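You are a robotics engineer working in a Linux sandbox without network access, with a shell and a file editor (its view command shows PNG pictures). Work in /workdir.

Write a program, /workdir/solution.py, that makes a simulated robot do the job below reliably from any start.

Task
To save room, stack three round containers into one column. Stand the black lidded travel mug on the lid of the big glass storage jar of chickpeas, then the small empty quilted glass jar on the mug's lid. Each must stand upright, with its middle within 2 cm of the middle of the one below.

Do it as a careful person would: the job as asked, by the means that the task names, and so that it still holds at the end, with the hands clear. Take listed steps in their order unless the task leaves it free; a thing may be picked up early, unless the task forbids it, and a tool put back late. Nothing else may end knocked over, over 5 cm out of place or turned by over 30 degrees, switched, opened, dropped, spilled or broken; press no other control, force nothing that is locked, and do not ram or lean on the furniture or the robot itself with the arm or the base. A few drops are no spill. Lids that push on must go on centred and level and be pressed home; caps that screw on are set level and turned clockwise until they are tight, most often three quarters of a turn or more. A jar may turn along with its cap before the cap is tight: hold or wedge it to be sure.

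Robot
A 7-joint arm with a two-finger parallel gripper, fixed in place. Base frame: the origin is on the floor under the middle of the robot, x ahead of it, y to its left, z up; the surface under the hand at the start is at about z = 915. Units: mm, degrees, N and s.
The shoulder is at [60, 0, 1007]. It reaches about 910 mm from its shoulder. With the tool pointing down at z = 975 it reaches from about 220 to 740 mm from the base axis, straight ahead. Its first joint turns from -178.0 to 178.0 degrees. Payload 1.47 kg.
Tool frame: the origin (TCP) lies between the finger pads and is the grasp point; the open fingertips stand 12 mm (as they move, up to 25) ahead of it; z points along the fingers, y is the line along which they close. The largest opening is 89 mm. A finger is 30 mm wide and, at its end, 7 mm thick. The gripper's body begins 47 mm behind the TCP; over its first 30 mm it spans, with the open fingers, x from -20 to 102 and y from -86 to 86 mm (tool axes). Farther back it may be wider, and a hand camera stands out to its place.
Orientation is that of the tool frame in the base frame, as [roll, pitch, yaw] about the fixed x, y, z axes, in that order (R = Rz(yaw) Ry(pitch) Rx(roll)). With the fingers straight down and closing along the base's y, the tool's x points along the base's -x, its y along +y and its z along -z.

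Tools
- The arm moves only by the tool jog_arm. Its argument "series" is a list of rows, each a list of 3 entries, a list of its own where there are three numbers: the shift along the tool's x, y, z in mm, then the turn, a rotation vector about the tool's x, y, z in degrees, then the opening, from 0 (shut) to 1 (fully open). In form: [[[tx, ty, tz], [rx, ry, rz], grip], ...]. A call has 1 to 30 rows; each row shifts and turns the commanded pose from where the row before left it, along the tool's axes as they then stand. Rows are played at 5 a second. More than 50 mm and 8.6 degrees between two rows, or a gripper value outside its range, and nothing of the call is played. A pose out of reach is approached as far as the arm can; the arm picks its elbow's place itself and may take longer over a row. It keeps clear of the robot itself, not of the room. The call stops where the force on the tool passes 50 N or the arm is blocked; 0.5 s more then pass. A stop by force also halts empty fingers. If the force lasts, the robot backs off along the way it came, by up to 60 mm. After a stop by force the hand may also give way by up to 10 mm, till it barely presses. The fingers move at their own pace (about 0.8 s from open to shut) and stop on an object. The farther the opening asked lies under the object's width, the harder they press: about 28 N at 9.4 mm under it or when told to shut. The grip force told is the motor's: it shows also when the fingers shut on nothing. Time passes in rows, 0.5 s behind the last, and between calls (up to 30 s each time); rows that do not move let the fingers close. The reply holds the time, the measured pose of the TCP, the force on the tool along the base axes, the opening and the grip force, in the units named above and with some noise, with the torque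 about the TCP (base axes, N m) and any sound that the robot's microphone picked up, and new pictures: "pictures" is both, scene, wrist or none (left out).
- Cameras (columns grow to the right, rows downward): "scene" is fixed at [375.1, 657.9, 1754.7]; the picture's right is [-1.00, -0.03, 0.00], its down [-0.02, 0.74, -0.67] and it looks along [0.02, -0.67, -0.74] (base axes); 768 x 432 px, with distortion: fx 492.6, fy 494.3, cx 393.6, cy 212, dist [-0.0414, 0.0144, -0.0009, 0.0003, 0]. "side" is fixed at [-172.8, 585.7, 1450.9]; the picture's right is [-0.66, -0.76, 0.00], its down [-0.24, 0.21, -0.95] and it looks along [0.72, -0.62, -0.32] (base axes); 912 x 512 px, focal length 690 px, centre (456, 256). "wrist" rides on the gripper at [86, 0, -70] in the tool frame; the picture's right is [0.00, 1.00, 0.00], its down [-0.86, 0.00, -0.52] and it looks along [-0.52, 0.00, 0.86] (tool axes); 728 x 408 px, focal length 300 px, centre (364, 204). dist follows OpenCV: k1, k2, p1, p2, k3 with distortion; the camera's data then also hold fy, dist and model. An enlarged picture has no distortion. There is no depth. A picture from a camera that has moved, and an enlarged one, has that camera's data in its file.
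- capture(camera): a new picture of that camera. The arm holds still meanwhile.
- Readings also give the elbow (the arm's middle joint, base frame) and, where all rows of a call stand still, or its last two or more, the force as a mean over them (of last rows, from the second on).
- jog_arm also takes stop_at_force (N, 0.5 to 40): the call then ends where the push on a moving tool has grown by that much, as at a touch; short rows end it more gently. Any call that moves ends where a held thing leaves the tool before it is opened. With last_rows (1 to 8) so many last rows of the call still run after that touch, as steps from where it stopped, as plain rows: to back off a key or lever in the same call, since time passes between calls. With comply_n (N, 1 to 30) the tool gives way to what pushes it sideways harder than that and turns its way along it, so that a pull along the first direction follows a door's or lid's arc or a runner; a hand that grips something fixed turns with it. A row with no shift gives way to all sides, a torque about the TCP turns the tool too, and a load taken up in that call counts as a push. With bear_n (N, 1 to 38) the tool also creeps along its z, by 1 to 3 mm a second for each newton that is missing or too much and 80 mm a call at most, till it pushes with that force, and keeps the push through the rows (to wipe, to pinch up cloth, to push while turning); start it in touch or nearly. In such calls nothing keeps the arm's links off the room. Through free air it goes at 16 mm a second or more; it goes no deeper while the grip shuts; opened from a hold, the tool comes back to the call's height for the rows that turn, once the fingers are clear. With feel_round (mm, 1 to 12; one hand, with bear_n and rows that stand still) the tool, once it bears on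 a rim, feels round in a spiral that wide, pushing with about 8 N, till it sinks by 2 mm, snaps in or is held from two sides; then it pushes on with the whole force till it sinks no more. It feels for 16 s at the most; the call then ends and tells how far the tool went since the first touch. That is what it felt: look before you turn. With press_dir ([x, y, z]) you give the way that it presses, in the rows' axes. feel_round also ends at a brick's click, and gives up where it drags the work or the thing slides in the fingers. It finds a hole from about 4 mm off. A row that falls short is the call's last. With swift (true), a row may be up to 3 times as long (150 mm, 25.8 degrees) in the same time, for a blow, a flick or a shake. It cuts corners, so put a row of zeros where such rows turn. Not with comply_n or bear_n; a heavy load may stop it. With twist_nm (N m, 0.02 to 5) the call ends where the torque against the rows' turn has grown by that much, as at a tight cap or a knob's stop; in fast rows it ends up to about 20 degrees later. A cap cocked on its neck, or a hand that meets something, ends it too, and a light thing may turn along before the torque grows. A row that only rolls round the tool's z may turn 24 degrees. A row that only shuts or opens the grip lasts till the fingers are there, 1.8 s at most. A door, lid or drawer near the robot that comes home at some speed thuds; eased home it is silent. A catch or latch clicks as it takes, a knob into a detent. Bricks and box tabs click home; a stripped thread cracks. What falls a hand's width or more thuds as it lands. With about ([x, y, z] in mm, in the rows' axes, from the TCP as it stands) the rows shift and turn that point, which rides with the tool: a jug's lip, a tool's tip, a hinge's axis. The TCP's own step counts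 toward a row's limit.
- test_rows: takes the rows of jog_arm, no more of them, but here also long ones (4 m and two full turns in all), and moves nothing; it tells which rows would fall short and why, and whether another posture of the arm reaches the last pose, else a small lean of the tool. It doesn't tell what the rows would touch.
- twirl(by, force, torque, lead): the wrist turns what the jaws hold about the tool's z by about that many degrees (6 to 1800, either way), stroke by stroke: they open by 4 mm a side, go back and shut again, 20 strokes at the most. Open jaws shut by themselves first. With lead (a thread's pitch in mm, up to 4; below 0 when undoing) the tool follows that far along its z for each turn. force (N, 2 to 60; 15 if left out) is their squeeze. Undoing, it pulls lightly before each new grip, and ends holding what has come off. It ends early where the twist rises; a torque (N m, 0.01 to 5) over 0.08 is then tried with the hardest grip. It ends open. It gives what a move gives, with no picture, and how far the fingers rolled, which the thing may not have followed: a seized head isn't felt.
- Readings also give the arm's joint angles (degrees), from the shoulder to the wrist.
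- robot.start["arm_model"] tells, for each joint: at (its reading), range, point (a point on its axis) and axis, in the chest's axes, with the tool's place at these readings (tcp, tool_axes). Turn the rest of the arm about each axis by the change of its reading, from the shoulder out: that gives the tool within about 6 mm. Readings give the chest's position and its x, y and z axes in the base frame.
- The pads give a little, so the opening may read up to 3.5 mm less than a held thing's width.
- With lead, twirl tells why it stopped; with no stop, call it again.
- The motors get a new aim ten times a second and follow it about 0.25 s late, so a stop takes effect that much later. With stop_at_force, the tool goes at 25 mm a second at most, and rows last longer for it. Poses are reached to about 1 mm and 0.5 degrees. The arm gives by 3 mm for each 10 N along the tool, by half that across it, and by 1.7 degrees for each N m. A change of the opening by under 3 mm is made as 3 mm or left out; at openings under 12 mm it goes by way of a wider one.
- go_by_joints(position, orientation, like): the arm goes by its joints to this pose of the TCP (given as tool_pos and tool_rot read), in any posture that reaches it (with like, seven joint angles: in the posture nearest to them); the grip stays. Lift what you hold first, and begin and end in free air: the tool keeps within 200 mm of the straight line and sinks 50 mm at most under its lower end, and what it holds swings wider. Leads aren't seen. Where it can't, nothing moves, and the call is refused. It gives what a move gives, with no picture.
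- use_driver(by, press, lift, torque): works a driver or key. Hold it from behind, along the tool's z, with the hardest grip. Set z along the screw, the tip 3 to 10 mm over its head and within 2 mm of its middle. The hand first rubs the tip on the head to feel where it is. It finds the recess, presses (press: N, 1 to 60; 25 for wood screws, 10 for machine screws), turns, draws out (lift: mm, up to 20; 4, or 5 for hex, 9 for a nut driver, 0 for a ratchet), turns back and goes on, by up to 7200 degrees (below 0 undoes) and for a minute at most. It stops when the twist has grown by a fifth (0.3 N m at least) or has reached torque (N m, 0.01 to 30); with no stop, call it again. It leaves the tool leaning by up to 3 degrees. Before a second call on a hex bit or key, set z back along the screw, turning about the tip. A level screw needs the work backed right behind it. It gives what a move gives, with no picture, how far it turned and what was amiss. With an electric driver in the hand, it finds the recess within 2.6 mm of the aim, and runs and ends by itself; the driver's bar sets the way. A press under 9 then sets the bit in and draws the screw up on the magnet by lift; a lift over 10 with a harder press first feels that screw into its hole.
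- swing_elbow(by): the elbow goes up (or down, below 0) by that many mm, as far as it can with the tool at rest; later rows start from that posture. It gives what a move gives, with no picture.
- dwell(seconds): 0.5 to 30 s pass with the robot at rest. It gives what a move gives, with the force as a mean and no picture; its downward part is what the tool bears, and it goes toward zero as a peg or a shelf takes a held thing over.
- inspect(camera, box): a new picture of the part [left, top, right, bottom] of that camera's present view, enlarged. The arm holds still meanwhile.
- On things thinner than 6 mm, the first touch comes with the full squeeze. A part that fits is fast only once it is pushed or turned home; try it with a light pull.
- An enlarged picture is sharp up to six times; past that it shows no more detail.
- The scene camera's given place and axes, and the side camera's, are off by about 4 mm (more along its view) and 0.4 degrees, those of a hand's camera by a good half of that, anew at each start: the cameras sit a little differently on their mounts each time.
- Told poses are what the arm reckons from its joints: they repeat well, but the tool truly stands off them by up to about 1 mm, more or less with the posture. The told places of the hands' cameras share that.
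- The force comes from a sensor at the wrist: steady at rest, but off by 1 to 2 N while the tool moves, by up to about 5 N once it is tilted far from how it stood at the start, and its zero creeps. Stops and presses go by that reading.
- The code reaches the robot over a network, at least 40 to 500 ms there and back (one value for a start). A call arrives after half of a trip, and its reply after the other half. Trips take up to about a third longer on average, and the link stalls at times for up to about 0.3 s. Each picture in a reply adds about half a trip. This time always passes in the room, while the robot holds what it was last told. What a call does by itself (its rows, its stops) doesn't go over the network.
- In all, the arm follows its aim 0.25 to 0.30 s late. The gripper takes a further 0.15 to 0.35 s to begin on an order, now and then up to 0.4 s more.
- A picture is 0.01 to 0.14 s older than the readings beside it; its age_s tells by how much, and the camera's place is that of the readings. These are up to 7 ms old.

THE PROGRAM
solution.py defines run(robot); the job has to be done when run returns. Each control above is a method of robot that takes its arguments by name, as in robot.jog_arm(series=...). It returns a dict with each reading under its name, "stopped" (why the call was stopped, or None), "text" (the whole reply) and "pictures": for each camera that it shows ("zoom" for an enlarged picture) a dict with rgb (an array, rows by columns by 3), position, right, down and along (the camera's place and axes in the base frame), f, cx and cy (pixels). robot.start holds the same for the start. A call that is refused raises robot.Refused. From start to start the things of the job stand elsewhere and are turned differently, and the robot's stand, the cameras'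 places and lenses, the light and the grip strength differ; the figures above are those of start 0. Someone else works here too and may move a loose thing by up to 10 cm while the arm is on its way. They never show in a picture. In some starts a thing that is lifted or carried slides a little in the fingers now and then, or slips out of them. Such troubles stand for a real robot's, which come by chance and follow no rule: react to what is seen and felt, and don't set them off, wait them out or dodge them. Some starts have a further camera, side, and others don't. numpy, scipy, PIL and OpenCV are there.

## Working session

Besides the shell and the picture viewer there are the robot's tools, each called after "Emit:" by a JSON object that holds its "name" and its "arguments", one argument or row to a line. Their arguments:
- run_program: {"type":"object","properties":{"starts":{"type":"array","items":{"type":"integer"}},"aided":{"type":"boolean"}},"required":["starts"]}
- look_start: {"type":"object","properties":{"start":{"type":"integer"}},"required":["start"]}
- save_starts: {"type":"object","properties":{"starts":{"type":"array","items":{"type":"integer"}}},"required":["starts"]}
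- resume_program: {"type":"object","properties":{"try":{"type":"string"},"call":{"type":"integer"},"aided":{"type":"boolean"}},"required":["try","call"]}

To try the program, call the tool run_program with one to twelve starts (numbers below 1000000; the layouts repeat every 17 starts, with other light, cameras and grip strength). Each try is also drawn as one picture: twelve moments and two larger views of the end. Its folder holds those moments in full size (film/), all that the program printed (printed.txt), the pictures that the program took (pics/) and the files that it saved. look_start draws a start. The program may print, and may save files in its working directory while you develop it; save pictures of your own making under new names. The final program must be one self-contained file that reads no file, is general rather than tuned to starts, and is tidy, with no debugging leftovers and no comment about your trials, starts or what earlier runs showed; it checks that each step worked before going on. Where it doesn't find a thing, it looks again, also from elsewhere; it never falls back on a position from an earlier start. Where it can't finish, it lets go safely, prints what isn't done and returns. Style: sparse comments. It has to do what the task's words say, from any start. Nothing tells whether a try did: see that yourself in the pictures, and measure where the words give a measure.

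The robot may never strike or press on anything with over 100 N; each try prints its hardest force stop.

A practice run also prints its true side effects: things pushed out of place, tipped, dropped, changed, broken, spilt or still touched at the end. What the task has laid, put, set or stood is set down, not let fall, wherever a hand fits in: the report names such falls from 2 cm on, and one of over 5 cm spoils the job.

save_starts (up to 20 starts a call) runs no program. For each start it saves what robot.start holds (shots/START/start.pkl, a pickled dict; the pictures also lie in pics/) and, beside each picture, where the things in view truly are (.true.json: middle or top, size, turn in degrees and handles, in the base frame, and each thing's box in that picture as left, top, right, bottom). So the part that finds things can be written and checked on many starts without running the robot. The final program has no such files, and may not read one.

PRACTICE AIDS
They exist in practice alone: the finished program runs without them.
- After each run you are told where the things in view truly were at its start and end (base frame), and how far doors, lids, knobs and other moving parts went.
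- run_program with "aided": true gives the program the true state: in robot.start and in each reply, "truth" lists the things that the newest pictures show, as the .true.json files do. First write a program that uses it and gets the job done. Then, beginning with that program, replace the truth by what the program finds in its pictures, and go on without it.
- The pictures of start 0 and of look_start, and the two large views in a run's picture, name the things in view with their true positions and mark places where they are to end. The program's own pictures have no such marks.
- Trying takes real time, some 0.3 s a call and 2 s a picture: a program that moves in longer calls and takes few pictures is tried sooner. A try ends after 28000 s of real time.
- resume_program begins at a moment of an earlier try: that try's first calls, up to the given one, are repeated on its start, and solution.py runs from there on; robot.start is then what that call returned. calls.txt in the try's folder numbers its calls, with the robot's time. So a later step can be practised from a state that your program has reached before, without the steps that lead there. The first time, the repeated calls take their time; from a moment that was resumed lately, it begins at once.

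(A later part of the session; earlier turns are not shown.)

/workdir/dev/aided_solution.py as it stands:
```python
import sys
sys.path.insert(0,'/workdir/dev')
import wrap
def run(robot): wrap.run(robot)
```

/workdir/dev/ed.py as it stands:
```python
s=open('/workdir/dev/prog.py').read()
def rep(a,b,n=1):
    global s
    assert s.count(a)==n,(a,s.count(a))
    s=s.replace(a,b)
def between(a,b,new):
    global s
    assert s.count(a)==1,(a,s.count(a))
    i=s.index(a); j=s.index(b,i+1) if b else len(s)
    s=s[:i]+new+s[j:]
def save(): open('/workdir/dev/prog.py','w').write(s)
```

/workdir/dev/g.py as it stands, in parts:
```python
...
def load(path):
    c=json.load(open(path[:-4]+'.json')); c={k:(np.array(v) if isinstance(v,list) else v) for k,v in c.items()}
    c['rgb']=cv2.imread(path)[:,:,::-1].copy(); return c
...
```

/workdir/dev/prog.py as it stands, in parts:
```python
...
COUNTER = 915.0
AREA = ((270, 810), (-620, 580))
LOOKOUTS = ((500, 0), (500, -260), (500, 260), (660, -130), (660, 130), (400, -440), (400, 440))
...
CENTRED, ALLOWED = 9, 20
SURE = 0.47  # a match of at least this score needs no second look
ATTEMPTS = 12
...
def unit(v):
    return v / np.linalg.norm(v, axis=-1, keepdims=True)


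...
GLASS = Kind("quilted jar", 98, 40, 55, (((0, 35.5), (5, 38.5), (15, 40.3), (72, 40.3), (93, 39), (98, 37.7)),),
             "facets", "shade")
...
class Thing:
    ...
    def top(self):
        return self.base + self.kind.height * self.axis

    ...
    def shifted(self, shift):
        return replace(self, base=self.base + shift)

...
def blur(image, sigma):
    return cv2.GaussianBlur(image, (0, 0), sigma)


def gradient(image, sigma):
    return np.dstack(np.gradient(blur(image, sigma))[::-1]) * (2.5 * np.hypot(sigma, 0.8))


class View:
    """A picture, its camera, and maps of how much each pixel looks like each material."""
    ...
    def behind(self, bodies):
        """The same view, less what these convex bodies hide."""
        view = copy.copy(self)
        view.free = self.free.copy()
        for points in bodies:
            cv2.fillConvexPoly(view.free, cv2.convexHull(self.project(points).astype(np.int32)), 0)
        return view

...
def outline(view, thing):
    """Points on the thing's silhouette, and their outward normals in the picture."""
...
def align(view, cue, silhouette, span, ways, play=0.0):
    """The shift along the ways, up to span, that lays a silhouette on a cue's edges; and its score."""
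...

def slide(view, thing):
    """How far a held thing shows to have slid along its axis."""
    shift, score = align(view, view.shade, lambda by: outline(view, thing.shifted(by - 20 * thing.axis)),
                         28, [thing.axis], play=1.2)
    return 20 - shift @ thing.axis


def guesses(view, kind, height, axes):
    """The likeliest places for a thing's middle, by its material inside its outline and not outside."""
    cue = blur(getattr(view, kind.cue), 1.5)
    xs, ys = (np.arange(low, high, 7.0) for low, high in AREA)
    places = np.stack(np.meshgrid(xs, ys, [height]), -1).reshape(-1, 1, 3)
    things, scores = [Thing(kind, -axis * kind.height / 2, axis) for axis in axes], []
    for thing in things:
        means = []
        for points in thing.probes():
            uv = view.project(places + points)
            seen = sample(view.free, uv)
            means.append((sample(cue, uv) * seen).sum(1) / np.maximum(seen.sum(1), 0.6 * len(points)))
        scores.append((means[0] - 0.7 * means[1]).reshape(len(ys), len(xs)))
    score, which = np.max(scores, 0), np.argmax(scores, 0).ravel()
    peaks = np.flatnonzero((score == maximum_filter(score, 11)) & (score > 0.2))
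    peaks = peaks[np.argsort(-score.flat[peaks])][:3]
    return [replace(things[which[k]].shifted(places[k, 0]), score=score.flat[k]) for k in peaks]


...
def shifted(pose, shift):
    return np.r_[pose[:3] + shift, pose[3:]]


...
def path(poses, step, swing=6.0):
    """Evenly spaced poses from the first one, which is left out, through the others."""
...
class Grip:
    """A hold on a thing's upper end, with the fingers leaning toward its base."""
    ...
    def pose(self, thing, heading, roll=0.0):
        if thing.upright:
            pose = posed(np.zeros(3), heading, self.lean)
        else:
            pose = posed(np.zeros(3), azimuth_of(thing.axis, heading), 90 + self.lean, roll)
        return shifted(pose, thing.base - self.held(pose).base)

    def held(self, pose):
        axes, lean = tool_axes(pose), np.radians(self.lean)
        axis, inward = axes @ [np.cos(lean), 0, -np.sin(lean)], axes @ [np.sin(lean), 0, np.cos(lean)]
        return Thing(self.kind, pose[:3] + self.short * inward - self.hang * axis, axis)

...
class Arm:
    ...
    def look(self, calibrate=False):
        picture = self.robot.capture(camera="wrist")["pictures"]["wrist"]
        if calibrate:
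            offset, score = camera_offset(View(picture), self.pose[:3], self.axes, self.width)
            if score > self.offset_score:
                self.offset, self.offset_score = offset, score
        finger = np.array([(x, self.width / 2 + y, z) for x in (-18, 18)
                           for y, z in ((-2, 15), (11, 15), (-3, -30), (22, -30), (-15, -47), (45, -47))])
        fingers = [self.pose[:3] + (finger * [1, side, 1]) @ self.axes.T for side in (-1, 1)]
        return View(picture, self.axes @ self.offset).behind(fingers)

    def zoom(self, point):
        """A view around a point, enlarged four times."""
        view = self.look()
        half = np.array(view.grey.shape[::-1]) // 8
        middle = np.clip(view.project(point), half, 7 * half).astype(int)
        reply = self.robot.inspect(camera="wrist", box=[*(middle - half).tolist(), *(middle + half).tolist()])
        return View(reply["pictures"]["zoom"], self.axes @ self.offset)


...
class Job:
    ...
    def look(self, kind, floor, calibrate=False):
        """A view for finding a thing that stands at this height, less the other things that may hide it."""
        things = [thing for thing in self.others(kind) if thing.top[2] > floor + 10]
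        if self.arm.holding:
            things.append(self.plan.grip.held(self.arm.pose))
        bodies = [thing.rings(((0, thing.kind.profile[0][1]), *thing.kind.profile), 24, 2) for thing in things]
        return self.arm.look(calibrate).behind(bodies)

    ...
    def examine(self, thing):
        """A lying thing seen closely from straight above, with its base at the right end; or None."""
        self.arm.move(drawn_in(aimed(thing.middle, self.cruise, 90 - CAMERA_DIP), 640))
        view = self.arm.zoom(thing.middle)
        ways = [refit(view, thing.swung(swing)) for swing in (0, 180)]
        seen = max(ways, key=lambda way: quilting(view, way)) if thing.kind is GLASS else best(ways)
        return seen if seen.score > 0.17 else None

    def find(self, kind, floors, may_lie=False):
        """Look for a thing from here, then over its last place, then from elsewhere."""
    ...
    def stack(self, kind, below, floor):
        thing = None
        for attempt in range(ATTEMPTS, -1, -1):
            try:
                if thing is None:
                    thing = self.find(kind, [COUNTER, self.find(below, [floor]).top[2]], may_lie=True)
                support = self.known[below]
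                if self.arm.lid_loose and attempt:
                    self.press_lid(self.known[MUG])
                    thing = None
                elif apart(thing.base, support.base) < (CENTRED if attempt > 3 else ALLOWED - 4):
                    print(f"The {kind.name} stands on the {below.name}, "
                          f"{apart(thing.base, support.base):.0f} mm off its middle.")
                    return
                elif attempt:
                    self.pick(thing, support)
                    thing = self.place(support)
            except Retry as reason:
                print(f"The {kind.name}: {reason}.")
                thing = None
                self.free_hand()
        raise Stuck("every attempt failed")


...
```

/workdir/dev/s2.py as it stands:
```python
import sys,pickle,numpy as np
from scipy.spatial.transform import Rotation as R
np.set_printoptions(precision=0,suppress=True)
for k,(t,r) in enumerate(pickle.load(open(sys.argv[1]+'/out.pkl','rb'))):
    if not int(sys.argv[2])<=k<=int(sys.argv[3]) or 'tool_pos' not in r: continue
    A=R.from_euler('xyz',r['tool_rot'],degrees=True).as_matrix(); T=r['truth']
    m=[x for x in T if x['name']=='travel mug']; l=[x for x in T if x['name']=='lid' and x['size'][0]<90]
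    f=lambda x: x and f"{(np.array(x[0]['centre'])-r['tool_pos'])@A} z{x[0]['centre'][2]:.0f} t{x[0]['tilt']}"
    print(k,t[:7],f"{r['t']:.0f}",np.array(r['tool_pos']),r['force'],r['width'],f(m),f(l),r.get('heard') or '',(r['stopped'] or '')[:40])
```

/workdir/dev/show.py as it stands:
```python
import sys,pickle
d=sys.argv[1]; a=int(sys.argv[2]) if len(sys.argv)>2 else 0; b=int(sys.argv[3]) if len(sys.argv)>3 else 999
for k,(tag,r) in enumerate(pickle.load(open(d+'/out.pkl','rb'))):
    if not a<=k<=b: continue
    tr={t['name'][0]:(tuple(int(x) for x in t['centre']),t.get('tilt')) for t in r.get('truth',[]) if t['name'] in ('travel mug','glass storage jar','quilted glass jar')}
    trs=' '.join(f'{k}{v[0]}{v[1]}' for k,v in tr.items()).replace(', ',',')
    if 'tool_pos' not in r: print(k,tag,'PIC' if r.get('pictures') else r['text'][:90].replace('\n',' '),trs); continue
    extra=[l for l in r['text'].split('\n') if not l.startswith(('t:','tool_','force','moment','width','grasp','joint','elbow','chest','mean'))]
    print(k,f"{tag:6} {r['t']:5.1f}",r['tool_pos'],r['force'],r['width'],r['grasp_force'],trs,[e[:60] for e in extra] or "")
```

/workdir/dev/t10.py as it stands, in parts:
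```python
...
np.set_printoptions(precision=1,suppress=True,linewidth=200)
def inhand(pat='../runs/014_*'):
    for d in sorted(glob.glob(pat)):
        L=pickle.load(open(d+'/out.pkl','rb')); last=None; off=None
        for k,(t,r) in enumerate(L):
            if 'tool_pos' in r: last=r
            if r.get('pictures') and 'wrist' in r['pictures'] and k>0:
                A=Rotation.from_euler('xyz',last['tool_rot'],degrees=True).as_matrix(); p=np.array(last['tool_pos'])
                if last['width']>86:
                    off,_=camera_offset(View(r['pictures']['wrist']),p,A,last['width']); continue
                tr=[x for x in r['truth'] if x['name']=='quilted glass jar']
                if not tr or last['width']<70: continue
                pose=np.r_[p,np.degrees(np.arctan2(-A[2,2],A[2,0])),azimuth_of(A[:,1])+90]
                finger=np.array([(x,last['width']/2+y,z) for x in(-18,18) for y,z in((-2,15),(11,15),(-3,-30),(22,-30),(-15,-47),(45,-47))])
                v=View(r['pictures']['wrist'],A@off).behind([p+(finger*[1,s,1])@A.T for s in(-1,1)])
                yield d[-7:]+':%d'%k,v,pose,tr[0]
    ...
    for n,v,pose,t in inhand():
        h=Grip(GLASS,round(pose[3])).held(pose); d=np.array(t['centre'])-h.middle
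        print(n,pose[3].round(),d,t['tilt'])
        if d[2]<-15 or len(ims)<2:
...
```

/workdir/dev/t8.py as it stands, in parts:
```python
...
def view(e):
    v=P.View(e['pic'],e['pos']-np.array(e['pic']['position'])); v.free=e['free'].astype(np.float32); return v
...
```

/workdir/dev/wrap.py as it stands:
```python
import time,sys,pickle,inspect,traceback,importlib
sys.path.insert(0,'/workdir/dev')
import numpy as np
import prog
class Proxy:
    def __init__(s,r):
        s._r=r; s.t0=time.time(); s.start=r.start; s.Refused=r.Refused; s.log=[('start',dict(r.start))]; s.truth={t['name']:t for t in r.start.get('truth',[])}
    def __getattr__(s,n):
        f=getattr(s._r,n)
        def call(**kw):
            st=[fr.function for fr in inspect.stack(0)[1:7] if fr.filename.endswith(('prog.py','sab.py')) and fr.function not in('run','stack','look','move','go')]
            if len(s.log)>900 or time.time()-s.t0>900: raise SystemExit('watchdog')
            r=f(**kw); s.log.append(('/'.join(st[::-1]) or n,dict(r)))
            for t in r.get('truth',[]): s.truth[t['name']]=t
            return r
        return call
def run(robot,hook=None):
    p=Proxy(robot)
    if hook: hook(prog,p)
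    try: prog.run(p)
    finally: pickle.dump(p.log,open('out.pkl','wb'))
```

```bash
cd /workdir/dev; cat > t13.py <<'E'
import sys,pickle,numpy as np,cv2,importlib,io,contextlib,glob,collections
from multiprocessing import Pool
np.set_printoptions(precision=1,suppress=True,linewidth=200)
class R:
    class Refused(Exception): pass
    def __init__(s,log): s.log=log; s.k=0; s.start=log[0][1]
    def __getattr__(s,n):
        def f(**kw):
            s.k+=1
            if s.k>=len(s.log): raise SystemExit
            return s.log[s.k][1]
        return f
def one(d):
    P=importlib.reload(importlib.import_module(sys.argv[1])); r=R(pickle.load(open(d+'/out.pkl','rb'))); out=[]; depth=[0]
    N={'storage jar':('glass storage jar',82),'travel mug':('travel mug',76.5),'quilted jar':('quilted glass jar',49)}
    def truth(kind):
        for k in range(r.k,-1,-1):
            for x in r.log[k][1].get('truth',[]):
                if x['name']==N[kind.name][0]: return x
    def wrap(name):
        g=getattr(P,name)
        def h(view,a,*b,**k):
            depth[0]+=1; t=g(view,a,*b,**k); depth[0]-=1
            if not depth[0]:
                kind=a if name=='search' else a.kind; T=truth(kind); c=np.array(T['centre']); tag=r.log[r.k][0]
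                if name=='slide': out.append((d[-9:],r.k,name,tag,kind.name,round(t,1),round((a.middle-c)@a.axis,1),T['tilt']))
                elif t: out.append((d[-9:],r.k,name,tag,kind.name,round(float(np.linalg.norm((t.base+t.axis*N[kind.name][1]-c))),1),round(float(t.score),2),t.upright))
            return t
        setattr(P,name,h)
    for n in 'search','refit','slide': wrap(n)
    try:
        with contextlib.redirect_stdout(io.StringIO()): P.run(r)
    except (SystemExit,KeyError): pass
    return out
if __name__=='__main__':
    with Pool(4) as p: O=sum(p.map(one,[d for a in sys.argv[2:] for d in sorted(glob.glob('../runs/'+a))]),[])
    G=collections.defaultdict(list)
    for o in O: G[o[2],o[3],o[4]].append(o)
    for k,v in sorted(G.items()):
        if k[0]=='slide': print(k,[(float(o[5]),float(o[6])) for o in v]); continue
        g=[o for o in v if o[5]<12]; b=[(o[0],o[1],o[5],o[6]) for o in v if o[5]>=12]
        print(k,len(g),'err',np.percentile([o[5] for o in g],[50,100]) if g else '','low scores',sorted(o[6] for o in g)[:5],'false',sorted(b,key=lambda x:-x[3])[:4])
E
python3 t13.py prog_v2 '021_*'; cd ..; python3 dev/s2.py runs/021_start36 14 30 | cut -c1-170
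```

```text
('refit', 'find/examine/zoom', 'quilted jar') 20 err [2.1 3.5] low scores [0.34, 0.34, 0.34, 0.36, 0.37] false []
('refit', 'pick/track', 'quilted jar') 32 err [0.6 1.8] low scores [0.27, 0.27, 0.27, 0.28, 0.38] false [('1_start14', 40, 70.9, 0.04), ('1_start16', 37, 72.6, 0.02), ('_start115', 37, 78.6, 0.01), ('1_start30', 37, 31.8, 0.0)]
('refit', 'pick/track', 'travel mug') 24 err [2.3 3.3] low scores [0.49, 0.49, 0.49, 0.5, 0.51] false []
('refit', 'place/sight/track', 'storage jar') 11 err [2.7 4.4] low scores [0.49, 0.51, 0.55, 0.59, 0.59] false []
('refit', 'place/sight/track', 'travel mug') 10 err [1.2 2.9] low scores [0.56, 0.58, 0.59, 0.61, 0.62] false []
('refit', 'place/track', 'quilted jar') 10 err [0.7 1.9] low scores [0.32, 0.33, 0.43, 0.46, 0.5] false []
('refit', 'place/track', 'travel mug') 11 err [2.2 4. ] low scores [0.38, 0.44, 0.45, 0.45, 0.46] false []
('search', 'find', 'quilted jar') 28 err [2.2 5.5] low scores [0.4, 0.46, 0.47, 0.5, 0.5] false [('1_start62', 326, 282.7, 0.39), ('1_start62', 188, 282.4, 0.38), ('1_start62', 257, 282.4, 0.38), ('1_start62', 395, 283.4, 0.38)]
('search', 'find', 'storage jar') 24 err [2.2 3.2] low scores [0.71, 0.72, 0.73, 0.73, 0.74] false []
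('search', 'find', 'travel mug') 51 err [1.5 3.7] low scores [0.51, 0.52, 0.54, 0.54, 0.54] false []
('slide', 'pick/held_well', 'quilted jar') [(-3.3, 1.2), (0.0, 0.9), (-1.5, -0.8), (-7.6, 1.2), (-2.2, 1.0), (6.8, 3.8), (-3.7, 0.2), (-3.7, -1.2), (-0.7, 1.5), (-2.1, 1.1), (-6.5, 0.4)]
('slide', 'place/held_well', 'quilted jar') [(-4.0, -0.0), (0.4, 0.9), (-3.7, -0.6), (-8.4, 2.2), (-5.2, 0.7), (7.9, 3.4), (1.0, 0.7), (0.3, -0.1), (-1.0, 2.3), (-5.8, 0.3)]
14 pick 29 [ 515.  250. 1048.] [-0.4, 0.7, 0.2] 88.8 [-57.  -1.   1.] z991 t0 [27. -1.  1.] z1075 t0  
15 pick/fi 32 [ 514.  250. 1048.] [-0.5, 0.9, 0.0] 79.2 [-56.  -0.   2.] z992 t0 [27. -0.  2.] z1075 t0  
16 pick 35 [ 514.  251. 1178.] [-0.1, 0.5, -2.7] 78.5 [-58.  -1.   2.] z1120 t0 [26. -0.  0.] z1204 t0  
17 pick/wi 38 [ 414.  269. 1330.] [-0.1, 0.4, -2.8] 77.5 [-60.  -0.   1.] z1270 t1 [25. -1.  0.] z1354 t1  
18 place/s 39 [ 437.  239. 1292.] [-0.3, 0.7, -2.0] 77.5 [-59.  -0.   1.] z1233 t1 [25.  0.  0.] z1317 t1  
20 place 43 [ 513.  -53. 1292.] [0.1, 0.0, -2.7] 77.5 [-58.   0.   1.] z1234 t1 [25.  0. -0.] z1317 t1  
21 place/s 46 [ 510.  -53. 1252.] [-0.1, 0.3, -3.0] 77.2 [-61.  -1.  -5.] z1191 t0 [23. -0. -5.] z1275 t0  
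22 place/s 53 [ 510.  -52. 1233.] [0.1, 0.1, 0.0] 77.2 [-62.  -1.  -5.] z1171 t0 [22. -1. -5.] z1255 t0  stopped in row 28: the force on the tool
23 place/s 55 [ 510.  -52. 1233.] [-0.4, 0.5, 0.9] 77.2 [-62.  -0.  -5.] z1171 t0 [22. -0. -5.] z1255 t0  stopped in row 5: the force on the tool 
24 place/r 57 [ 510.  -52. 1233.] [0.1, 0.2, 0.0] 81.8 [-62.  -0.  -5.] z1171 t0 [22. -0. -5.] z1255 t0  
25 place/r 58 [ 510.  -52. 1228.] [0.1, -0.1, 0.2] 81.8 [-57.  -0.  -5.] z1171 t0 [27. -0. -5.] z1255 t0  
26 place/r 60 [ 510.  -52. 1228.] [0.1, 0.1, 0.4] 88.8 [-57.  -0.  -5.] z1171 t0 [27. -0. -5.] z1255 t0  
27 place/r 63 [ 464.    7. 1229.] [0.1, 0.2, -0.1] 88.8 [-58.  -0.  70.] z1171 t0 [26. -0. 70.] z1255 t0  
29 place 67 [ 368.  -37. 1329.] [-0.1, 0.1, 0.0] 88.8 [-50.  -5. 205.] z1171 t0 [ 19.  -5. 157.] z1255 t0  
```

```bash
cd /workdir/dev; sed -i "s#pat='../runs/014_\*'#pat='../runs/023_*'#; s#pose=np.r_\[p,np.degrees(np.arctan2(-A\[2,2\],A\[2,0\])),azimuth_of(A\[:,1\])+90\]#pose=posed(p,azimuth_of(A[:,1])+90,np.degrees(np.arctan2(-A[2,2],A[2,0])))#; s#round(pose\[3\])#round(pose[5])#; s#print(n,pose\[3\].round(),d,t\['tilt'\])#abs(slide(v,h)+d[2])>5 and print(n,d,t['tilt'],round(slide(v,h),1))#" t10.py; python3 t10.py
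```

```text
tart115:31 [ 0.8  0.4 -0.4] 0 -5.3
start16:34 [  5.2  -4.2 -38.2] 10 24.6
start16:63 [-1.3 -0.  -7.1] 2 13.0
start16:150 [  6.3  -4.4 -36.7] 4 17.5
start25:15 [ 1.9 -0.7  0.2] 0 -11.4
start25:25 [ 0.8 -0.1 -1.1] 0 -7.1
_start3:15 [ -1.1  -0.5 -27.6] 1 20.0
_start3:24 [-0.2 -0.7 -1. ] 0 -6.7
start30:34 [  3.8   3.5 -26.1] 3 10.5
start30:43 [ -0.7  -0.3 -10.9] 3 17.2
start30:130 [  3.3   3.5 -27.5] 2 10.5
start30:149 [ 0.2  0.1 -0.3] 0 -5.6
start64:62 [  4.7   3.9 -26.6] 5 13.2
start64:108 [  5.5   5.1 -29. ] 3 2.1
start64:167 [  4.1   3.6 -21.3] 1 1.0
```

View /tmp/v.png

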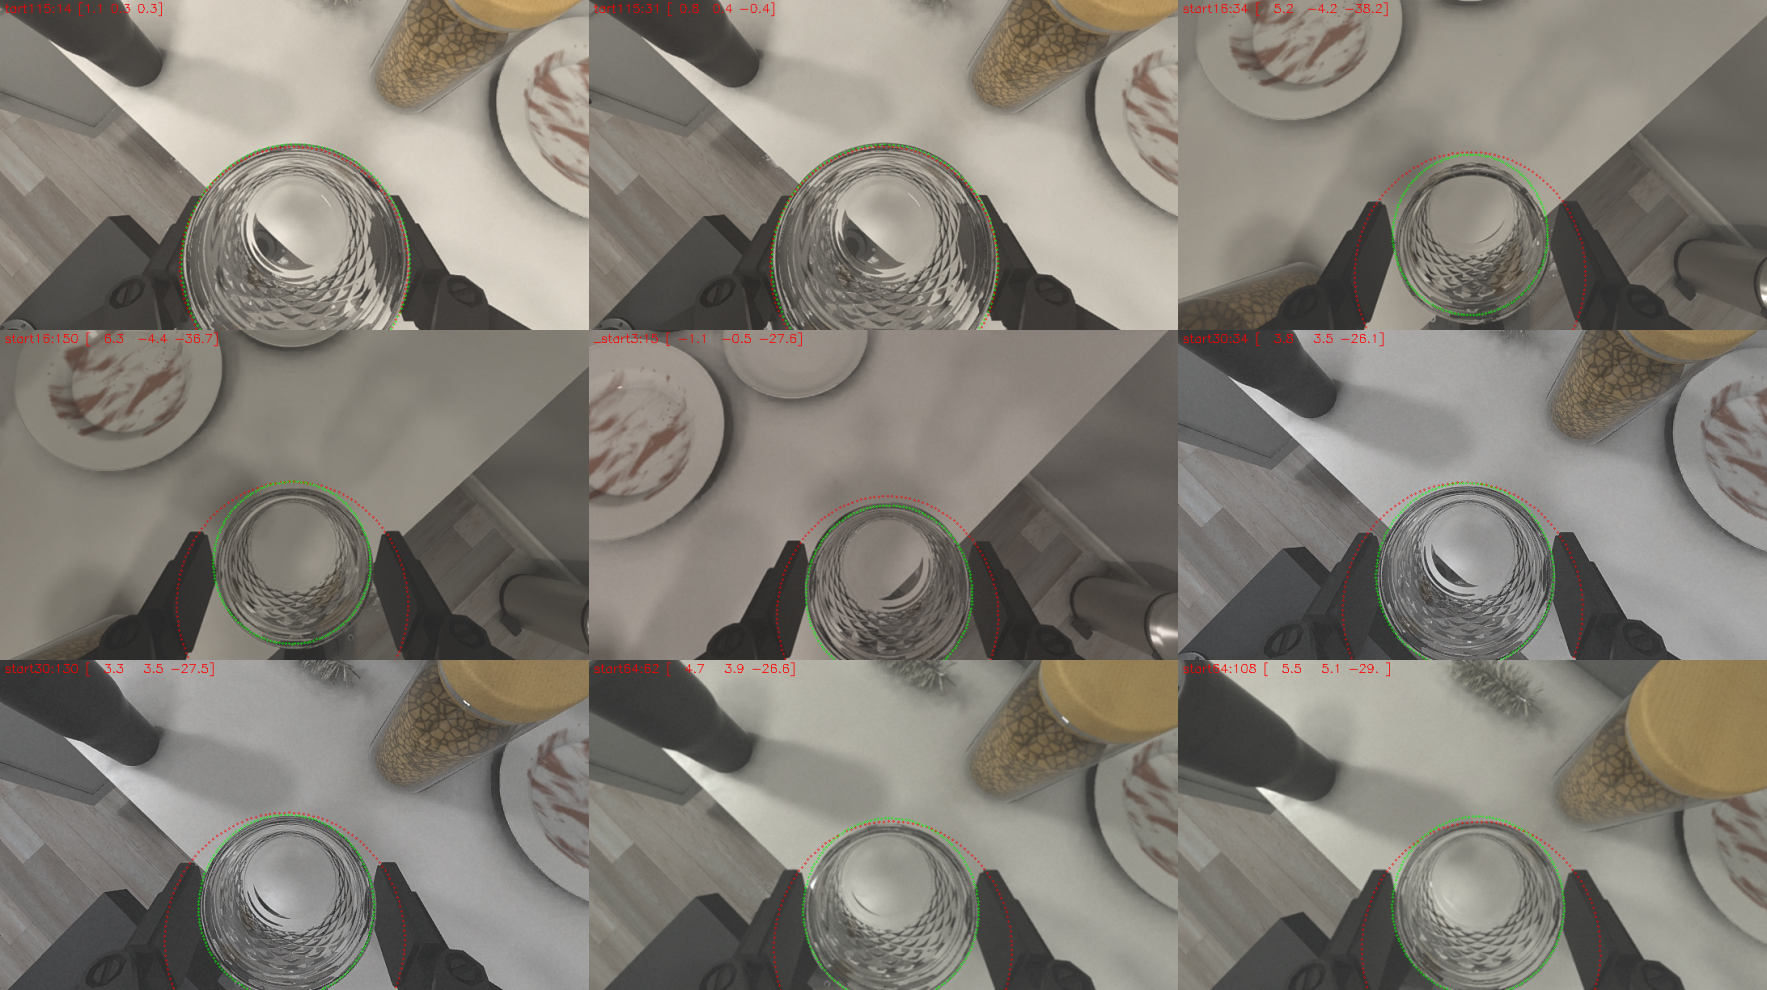

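```bash
cd /workdir/dev; cat > t14.py <<'E'
from t10 import *
import t10
def m1(v,h,mode):
    v=copy.copy(v); v.free=np.zeros_like(v.free); v.free[3:-3,3:-3]=1
    g=np.linalg.norm(gradient(v.shade,0.8),axis=-1)
    cue={'shade':v.shade,'rough':blur(np.minimum(g,0.25),2)*4,'facets':v.facets,
         'open':cv2.morphologyEx(cv2.morphologyEx(np.minimum(g,0.2)*5,cv2.MORPH_CLOSE,np.ones((9,9))),cv2.MORPH_OPEN,np.ones((11,11)))}[mode]
    side=np.cross(h.axis,v.axes[0]); side=unit(side)
    shift,score=align(v,cue,lambda by:outline(v,h.shifted(by-20*h.axis)),25,[h.axis,0.4*side],play=1.0)
    return 20-shift@h.axis
D=[(n,v,Grip(GLASS,round(p[5])).held(p),t) for n,v,p,t in inhand()]
T=np.array([(h.middle-t['centre'])[2] for n,v,h,t in D]); print(len(D),np.sort(T)[-14:])
for mode in 'shade','rough','facets','open':
    M=np.array([m1(v,h,mode) for n,v,h,t in D]); e=M-T
    print(mode,np.percentile(e,[0,5,50,95,100]),'still max',M[T<8].max().round(1),'slid',M[np.argsort(T)[-10:]])
E
python3 t14.py
```

```text
63 [ 4.5  4.9  5.7  6.1  7.1 10.9 21.3 26.1 26.6 27.5 27.6 29.  36.7 38.2]
shade [-23.1 -21.4 -14.    5.5   6.1] still max 11.5 slid [11.5 14.6 21.9 25.7 28.6 27.3 28.1 30.4 36.7 40.1]
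rough [-3.2 -2.3 -1.   0.1  0.3] still max 5.6 slid [ 5.6  9.9 19.7 24.  25.8 25.2 24.4 27.5 34.2 35.9]
facets [-2.9 -2.  -0.4  1.3  2.2] still max 5.3 slid [ 5.2 10.5 20.8 24.  26.7 24.6 24.8 29.3 34.7 36.4]
open [-6.6 -5.5 -2.7 -0.7 -0.1] still max 5.6 slid [ 1.5 10.2 19.6 24.  25.2 24.8 24.2 27.5 34.4 36.4]
```

```bash
cd /workdir/dev; cat > /tmp/e4.py <<'E'
import sys; sys.path.insert(0,'/workdir/dev')
from ed import *
between('def slide(view, thing):','def guesses(','''def slide(view, thing):
    """How far a held thing shows to have slid down along its axis."""
    ways = [thing.axis, 0.4 * unit(np.cross(thing.axis, view.axes[0]))]
    shift, _ = align(view, getattr(view, thing.kind.cue), lambda by: outline(view, thing.shifted(by - 20 * thing.axis)),
                     25, ways, play=1)
    return 20 - shift @ thing.axis


''')
rep('AREA = ((270, 810), (-620, 580))','AREA = ((310, 810), (-680, 580))')
rep('SURE = 0.47','SURE = 0.5')
between('''        finger = np.array([(x, self.width / 2 + y, z)''','    def zoom(','''        return View(picture, self.axes @ self.offset)

    def finger_hulls(self):
        finger = np.array([(x, self.width / 2 + y, z) for x in (-18, 18)
                           for y, z in ((-2, 15), (11, 15), (-3, -30), (22, -30), (-15, -47), (45, -47))])
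        return [self.pose[:3] + (finger * [1, side, 1]) @ self.axes.T for side in (-1, 1)]

''')
rep('return self.arm.look(calibrate).behind(bodies)','return self.arm.look(calibrate).behind(bodies + self.arm.finger_hulls())')
rep('less the other things that may hide it."""','less the fingers and what else may hide it."""')
rep('return seen if seen.score > 0.17 else None','return seen if seen.score > 0.18 else None')
rep('''                if thing is None:
                    thing = self.find(kind, [COUNTER, self.find(below, [floor]).top[2]], may_lie=True)
                support = self.known[below]
''','''                if thing is None:
                    if kind not in self.known or self.known[kind].base[2] < floor + below.height / 2:
                        self.find(below, [floor])
                    thing = self.find(kind, [COUNTER, floor + below.height], may_lie=True)
                support = self.known[below]
''')
rep('ALLOWED - 4','ALLOWED - 6')
save()
E
python3 /tmp/e4.py; cp aided_solution.py ../solution.py; python3 ../dev/s2.py ../runs/018_start16 0 30 2>/dev/null | head -3; cat ../runs/020_start16/printed.txt | cut -c1-220
```

```text
[{'name': 'travel mug', 'centre': [466.0, 300.0, 991.0], 'size': [80.0, 78.0, 153.0], 'yaw': 49.0, 'tilt': 0, 'foot_top_z': [915.0, 1068.0]}, {'name': 'lid', 'centre': [463.0, 295.0, 1083.0], 'size': [82.0, 82.0, 30.0], 
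181.9 [461.4, 300.2, 1144.2] [0.3, 0.2, -0.5] 0.0 22.0 None  [('t', [466, 300, 991], 0), ('l', [463, 295, 1083], 18)]
187.6 [460.7, 300.5, 1126.4] [0.3, 0.0, 1.7] 0.0 21.5 None stopped in row 24: the force on the tool changed by as much as was ask [('t', [466, 300, 991], 0), ('l', [463, 295, 1083], 18)]
   depth 7.607074776727586
188.7 [461.1, 299.7, 1132.4] [0.4, 0.2, -0.1] 0.0 21.5 None  [('t', [466, 300, 991], 0), ('l', [463, 295, 1083], 18)]
193.6 [461.0, 300.8, 1125.5] [-0.7, -4.1, 25.5] 0.0 21.2 None  [('t', [466, 300, 991], 0), ('l', [463, 296, 1082], 18)]
   depth 6.707074776727495
194.9 [461.4, 301.0, 1125.7] [-0.2, -0.8, 15.4] 0.0 21.3 None  [('t', [466, 300, 991], 0), ('l', [463, 295, 1082], 18)]
t: 212.0
tool_pos: [460.5, 295.3, 1126.4]
tool_rot: [179.2, -39.2, -4.3]
force: [0.3, 1.3, 8.2]
mean force: [-0.02, 0.16, 8.06]
moment: [-0.01, -0.04, 0.0]
width: 0.0
grasp_force: 21.2
joint angles: [23.8, -16.6, 20.8, 119.3, -29.7, 53.5, 62.7]
elbow: [19.1, 2.1, 1302.0]
joints allow a turn about the tool's z of: [150.0, -240.0]
the tool went since the first touch: [-1.1, -5.7, 0.7]
chest position: [-0.1, 0.0, 1006.9]
chest axes: [[1.0, 0.0, 0.0001], [0.0, 1.0, 0.0], [-0.0001, 0.0, 1.0]]
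214.2 [462.2, 298.6, 1172.3] [-0.1, 0.2, -0.2] 0.0 21.7 None  [('t', [466, 301, 991], 0), ('l', [466, 301, 1077], 0)]
```

Emit:
{"name": "resume_program", "arguments": {
  "try": "runs/028_start62",
  "call": 53,
  "aided": true
}}

```text
start 62: the program ran to its end; ended at 178 s after 65 calls; force stops 0; side effects: quilted jar tipped; quilted jar was dropped, not set down; picture: runs/031_start62/film.png
truly, at the start (base frame, mm): travel mug middle [378.0, 351.0, 991.0], turned -128.0 degrees; glass storage jar middle [474.0, 53.0, 997.0], turned 100.0 degrees; quilted glass jar middle [499.0, -293.0, 964.0], turned 14.0 degrees; lid middle [474.0, 53.0, 1082.0], turned 100.0 degrees; lid middle [378.0, 351.0, 1075.0], turned -128.0 degrees
truly, at the end (base frame, mm): travel mug middle [472.0, 57.0, 1171.0], turned -166.0 degrees; glass storage jar middle [474.0, 53.0, 997.0], turned 100.0 degrees; quilted glass jar middle [562.0, -443.0, 954.0], turned 144.0 degrees; lid middle [472.0, 57.0, 1255.0], turned -166.0 degrees; lid middle [474.0, 53.0, 1082.0], turned 100.0 degrees
The travel mug: no free way leads to it.
The travel mug: no free way leads to it.
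The travel mug: no free way leads to it.
The travel mug: no free way leads to it.
The travel mug: no free way leads to it.
The travel mug: no free way leads to it.
The travel mug: no free way leads to it.
The travel mug: no free way leads to it.
The travel mug: no free way leads to it.
The travel mug: no free way leads to it.
The travel mug: no free way leads to it.
The travel mug: no free way leads to it.
Not done: the travel mug is not on the storage jar (every attempt failed).
Not done: the quilted jar is not on the travel mug (every attempt failed).
```

Emit:
{"name": "resume_program", "arguments": {
  "try": "runs/024_start66",
  "call": 121,
  "aided": true
}}

```text
start 66: the program ran to its end; ended at 525 s after 218 calls; force stops 0; side effects: quilted jar tipped; picture: runs/032_start66/film.png
truly, at the start (base frame, mm): travel mug middle [499.0, 372.0, 991.0], turned -7.0 degrees; glass storage jar middle [435.0, 37.0, 997.0], turned -160.0 degrees; quilted glass jar middle [413.0, -117.0, 964.0], turned -26.0 degrees; lid middle [435.0, 37.0, 1082.0], turned -160.0 degrees; lid middle [499.0, 372.0, 1075.0], turned -7.0 degrees
truly, at the end (base frame, mm): travel mug middle [433.0, 41.0, 1171.0], turned -49.0 degrees; glass storage jar middle [435.0, 37.0, 997.0], turned -160.0 degrees; quilted glass jar middle [525.0, 13.0, 955.0], turned -30.0 degrees; lid middle [433.0, 41.0, 1255.0], turned -49.0 degrees; lid middle [435.0, 37.0, 1082.0], turned -160.0 degrees
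The travel mug stands on the storage jar, 4 mm off its middle.
The quilted jar: no free way leads to it.
The quilted jar: no free way leads to it.
The quilted jar: no free way leads to it.
The quilted jar: no free way leads to it.
The quilted jar: no free way leads to it.
The quilted jar: no free way leads to it.
The quilted jar: no free way leads to it.
The quilted jar: no free way leads to it.
The quilted jar: no free way leads to it.
The quilted jar: no free way leads to it.
The quilted jar: no free way leads to it.
The quilted jar: no free way leads to it.
Not done: the quilted jar is not on the travel mug (every attempt failed).
```

Emit:
{"name": "resume_program", "arguments": {
  "try": "runs/023_start30",
  "call": 161,
  "aided": true
}}

```text
start 30: the program ran to its end; ended at 501 s after 127 calls; force stops 0; side effects: bottle brush was pushed out of place; picture: runs/033_start30/film.png
truly, at the start (base frame, mm): travel mug middle [424.0, 248.0, 991.0], turned 24.0 degrees; glass storage jar middle [651.0, -41.0, 997.0], turned 12.0 degrees; quilted glass jar middle [413.0, -51.0, 964.0], turned 151.0 degrees; lid middle [424.0, 248.0, 1075.0], turned 24.0 degrees; lid middle [651.0, -41.0, 1082.0], turned 12.0 degrees
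truly, at the end (base frame, mm): travel mug middle [651.0, -40.0, 1171.0], turned 13.0 degrees; glass storage jar middle [651.0, -41.0, 997.0], turned 12.0 degrees; quilted glass jar middle [657.0, -42.0, 1319.0], turned 95.0 degrees; lid middle [651.0, -40.0, 1255.0], turned 13.0 degrees
truly, parts that move: top drawer slides from 0 (shut) to 575 (open) mm: 0 at the start, 0 to 0 on the way, 0 at the end; spray bottle trigger turns from 0 (shut) to 20 (open) degrees: -0 at the start, -0 to -0 on the way, -0 at the end; second drawer slides from 0 (shut) to 575 (open) mm: 0 at the start, 0 to 0 on the way, 0 at the end
The travel mug stands on the storage jar, 0 mm off its middle.
The quilted jar: it slipped out of the fingers.
The quilted jar: it slipped out of the fingers.
The quilted jar: it is not seen on the travel mug.
The quilted jar stands on the travel mug, 5 mm off its middle.
The column stands.
```

Emit:
{"name": "resume_program", "arguments": {
  "try": "runs/023_start115",
  "call": 73,
  "aided": true
}}

```text
start 115: the program ran to its end; ended at 357 s after 101 calls; force stops 0; side effects: travel mug tipped; picture: runs/034_start115/film.png
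truly, at the start (base frame, mm): travel mug middle [424.0, 248.0, 991.0], turned 24.0 degrees; glass storage jar middle [651.0, -41.0, 997.0], turned 12.0 degrees; quilted glass jar middle [413.0, -51.0, 964.0], turned 151.0 degrees; lid middle [424.0, 248.0, 1075.0], turned 24.0 degrees; lid middle [651.0, -41.0, 1082.0], turned 12.0 degrees
truly, at the end (base frame, mm): travel mug middle [787.0, -261.0, 964.0], turned -44.0 degrees; glass storage jar middle [651.0, -41.0, 997.0], turned 12.0 degrees; quilted glass jar middle [932.0, -142.0, 964.0], turned -43.0 degrees
truly, parts that move: top drawer slides from 0 (shut) to 575 (open) mm: 0 at the start, 0 to 0 on the way, 0 at the end; spray bottle trigger turns from 0 (shut) to 20 (open) degrees: -0 at the start, -0 to -0 on the way, -0 at the end
The travel mug stands on the storage jar, 1 mm off its middle.
The quilted jar: it is not seen on the travel mug.
Not done: the quilted jar is not on the travel mug (the quilted jar was not found).
```

Emit:
{"name": "resume_program", "arguments": {
  "try": "runs/023_start76",
  "call": 47,
  "aided": true
}}

```text
start 76: the program ran to its end; ended at 315 s after 123 calls; force stops 0; side effects: quilted jar broken; quilted jar was dropped, not set down; picture: runs/035_start76/film.png
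truly, at the start (base frame, mm): travel mug middle [474.0, 105.0, 991.0], turned 2.0 degrees; glass storage jar middle [481.0, -10.0, 997.0], turned -6.0 degrees; quilted glass jar middle [590.0, -217.0, 964.0], turned 167.0 degrees; lid middle [481.0, -10.0, 1082.0], turned -6.0 degrees; lid middle [474.0, 105.0, 1075.0], turned 2.0 degrees
truly, at the end (base frame, mm): travel mug middle [481.0, -12.0, 1171.0], turned -19.0 degrees; glass storage jar middle [481.0, -10.0, 997.0], turned -6.0 degrees; quilted glass jar middle [8102.0, 1343.0, -59999.0], turned 91.0 degrees; lid middle [481.0, -12.0, 1255.0], turned -19.0 degrees
truly, parts that move: kettle switch turns from 0 (shut) to 14 (open) degrees: 0 at the start, 0 to 0 on the way, 0 at the end; kettle lid turns from 0 (shut) to 82 (open) degrees: -0 at the start, -0 to -0 on the way, -0 at the end
The travel mug stands on the storage jar, 2 mm off its middle.
The quilted jar: it slipped out of the fingers.
The quilted jar: it is no longer where it was seen.
Not done: the quilted jar is not on the travel mug (the quilted jar was not found).
```

Emit:
{"name": "resume_program", "arguments": {
  "try": "runs/025_start3",
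  "call": 89,
  "aided": true
}}

```text
start 3: the program ran to its end; ended at 403 s after 109 calls; force stops 0; side effects: none; picture: runs/036_start3/film.png
truly, at the start (base frame, mm): travel mug middle [559.0, 124.0, 991.0], turned -19.0 degrees; glass storage jar middle [528.0, -43.0, 997.0], turned -8.0 degrees; quilted glass jar middle [472.0, -397.0, 964.0], turned -117.0 degrees; lid middle [528.0, -43.0, 1082.0], turned -8.0 degrees; lid middle [559.0, 124.0, 1075.0], turned -19.0 degrees
truly, at the end (base frame, mm): travel mug middle [524.0, -32.0, 1171.0], turned -30.0 degrees; glass storage jar middle [528.0, -43.0, 997.0], turned -8.0 degrees; quilted glass jar middle [526.0, -30.0, 1318.0], turned -4.0 degrees; lid middle [523.0, -31.0, 1254.0], turned -31.0 degrees; lid middle [528.0, -43.0, 1082.0], turned -8.0 degrees
truly, parts that move: kettle switch turns from 0 (shut) to 14 (open) degrees: 0 at the start, 0 to 0 on the way, 0 at the end
The travel mug stands on the storage jar, 3 mm off its middle.
The quilted jar: it slipped out of the fingers.
The quilted jar stands on the travel mug, 2 mm off its middle.
The column stands.
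```

```bash
cd /workdir; python3 dev/show.py runs/034_start115 36 72 | grep -v "reaches" | cut -c1-220 | sed 's/g(651,-41,997)0//'
```

```text
36 find/examine/zoom PIC t(653,-41,1171)0  q(381,65,954)90
39 pick   220.5 [346.0, 59.5, 1330.2] [-0.6, 0.0, 0.0] 88.8 0.0 t(653,-41,1171)0  q(381,65,954)90 
40 pick   223.1 [470.6, 85.6, 1391.2] [-0.8, -0.7, -1.0] 88.8 0.0 t(653,-41,1171)0  q(381,65,954)90 
41 pick   225.7 [471.6, 87.1, 1299.4] [-0.6, 0.1, 0.1] 88.8 0.0 t(653,-41,1171)0  q(381,65,954)90 
42 pick   227.8 [471.6, 85.9, 1130.4] [-0.6, -0.3, 0.0] 88.8 0.0 t(653,-41,1171)0  q(381,65,954)90 
43 pick   232.2 [470.5, 86.6, 1130.1] [0.1, 0.1, -0.3] 88.8 0.0 t(653,-41,1171)0  q(381,65,954)90 
44 pick   234.1 [374.1, 86.0, 1059.3] [0.0, 0.1, -0.2] 88.8 0.1 t(653,-41,1171)0  q(381,65,954)90 
45 pick/track PIC t(653,-41,1171)0  q(381,65,954)90
46 pick   236.1 [374.5, 78.7, 1018.4] [0.0, 0.1, -0.3] 88.8 0.1 t(653,-41,1171)0  q(381,65,954)90 
47 pick/track PIC t(653,-41,1171)0  q(381,65,954)90
48 pick   240.1 [377.8, 71.0, 961.3] [-0.3, -0.2, -0.2] 88.8 0.0 t(653,-41,1171)0  q(381,65,954)90 
49 pick/fingers/stay 242.1 [377.9, 71.1, 961.3] [-0.1, -0.1, -0.4] 79.5 28.0 t(653,-41,1171)0  q(381,64,954)89 
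50 pick   245.0 [372.8, 83.8, 1058.9] [-0.3, 0.0, -2.5] 79.5 27.7 t(653,-41,1171)0  q(376,77,1052)89 
51 pick/held_well PIC t(653,-41,1171)0  q(376,77,1051)89
52 pick/withdraw 247.5 [471.7, 86.9, 1130.7] [-0.2, -0.4, -2.3] 79.5 27.8 t(653,-41,1171)0  q(474,81,1122)82 
53 pick/withdraw 251.9 [471.9, 87.1, 1130.3] [-0.2, -0.3, -1.8] 79.5 27.8 t(653,-41,1171)0  q(466,86,1120)77 
54 pick/withdraw 254.0 [471.1, 86.4, 1299.9] [-0.5, 0.1, -2.4] 79.5 27.3 t(653,-41,1171)0  q(471,86,1288)47 
55 pick/withdraw 256.5 [471.1, 86.4, 1389.3] [-0.6, -0.7, -3.1] 79.2 26.2 t(653,-41,1171)0  q(479,88,1379)1 
56 place/sight 258.8 [590.8, 179.4, 1390.6] [-0.4, -0.9, -2.4] 78.5 24.0 t(653,-41,1171)0  q(599,179,1380)7 
57 place/sight/track PIC t(653,-41,1171)0  q(599,179,1381)7
58 place/held_well PIC t(653,-41,1171)0  q(599,179,1380)7
59 place  262.6 [649.3, -38.6, 1390.8] [-0.7, -0.5, -2.9] 77.9 23.5 t(653,-41,1171)0  q(655,-42,1377)8 
60 place/set_down 265.7 [649.0, -38.0, 1347.7] [-0.4, -0.9, -2.6] 77.9 23.4 t(653,-41,1171)0  q(655,-42,1334)8 
61 place/set_down 270.1 [648.5, -38.1, 1337.0] [-0.3, -1.0, -0.5] 77.9 23.2 t(653,-41,1171)0  q(654,-42,1323)8 ['stopped in row 18: the force on the tool changed by as much ']
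62 place/set_down 272.1 [648.1, -38.0, 1336.5] [-0.6, -0.5, -0.4] 77.9 23.3 t(653,-41,1171)0  q(654,-42,1323)8 ['heard: pop', 'stopped in row 6: the force on the tool changed by as much a']
63 place/release/fingers/stay 274.0 [648.1, -38.0, 1336.6] [-0.7, -0.7, -0.8] 82.5 0.0 t(653,-42,1171)0  q(664,-49,1319)0 ['heard: snap']
64 place/release 275.3 [648.2, -37.9, 1333.0] [-0.8, -0.2, -0.8] 82.5 0.1 t(653,-42,1171)0  q(664,-49,1319)0 
65 place/release/fingers/stay 277.3 [648.2, -37.9, 1333.0] [-0.9, -0.3, -0.8] 88.4 0.0 t(653,-42,1171)0  q(664,-49,1319)0 
66 place/release 279.8 [586.3, 4.4, 1342.7] [-0.8, -0.7, -1.4] 88.4 0.1 t(653,-42,1171)0  q(664,-49,1319)0 
67 place/track PIC t(653,-42,1171)0  q(664,-49,1319)0
68 place  282.7 [546.4, -33.5, 1418.1] [-0.2, -0.1, -0.6] 88.4 0.1 t(653,-42,1171)0  q(664,-49,1319)0 
69 place/track PIC t(653,-42,1171)0  q(664,-49,1319)0
70 find/spot PIC t(653,-42,1171)0  q(664,-49,1319)0
71 find/spot 287.1 [598.3, -43.5, 1417.7] [-0.3, 0.2, -0.1] 88.4 0.1 t(653,-42,1171)0  q(664,-49,1319)0 
72 find/spot PIC t(653,-42,1171)0  q(664,-49,1319)0
```

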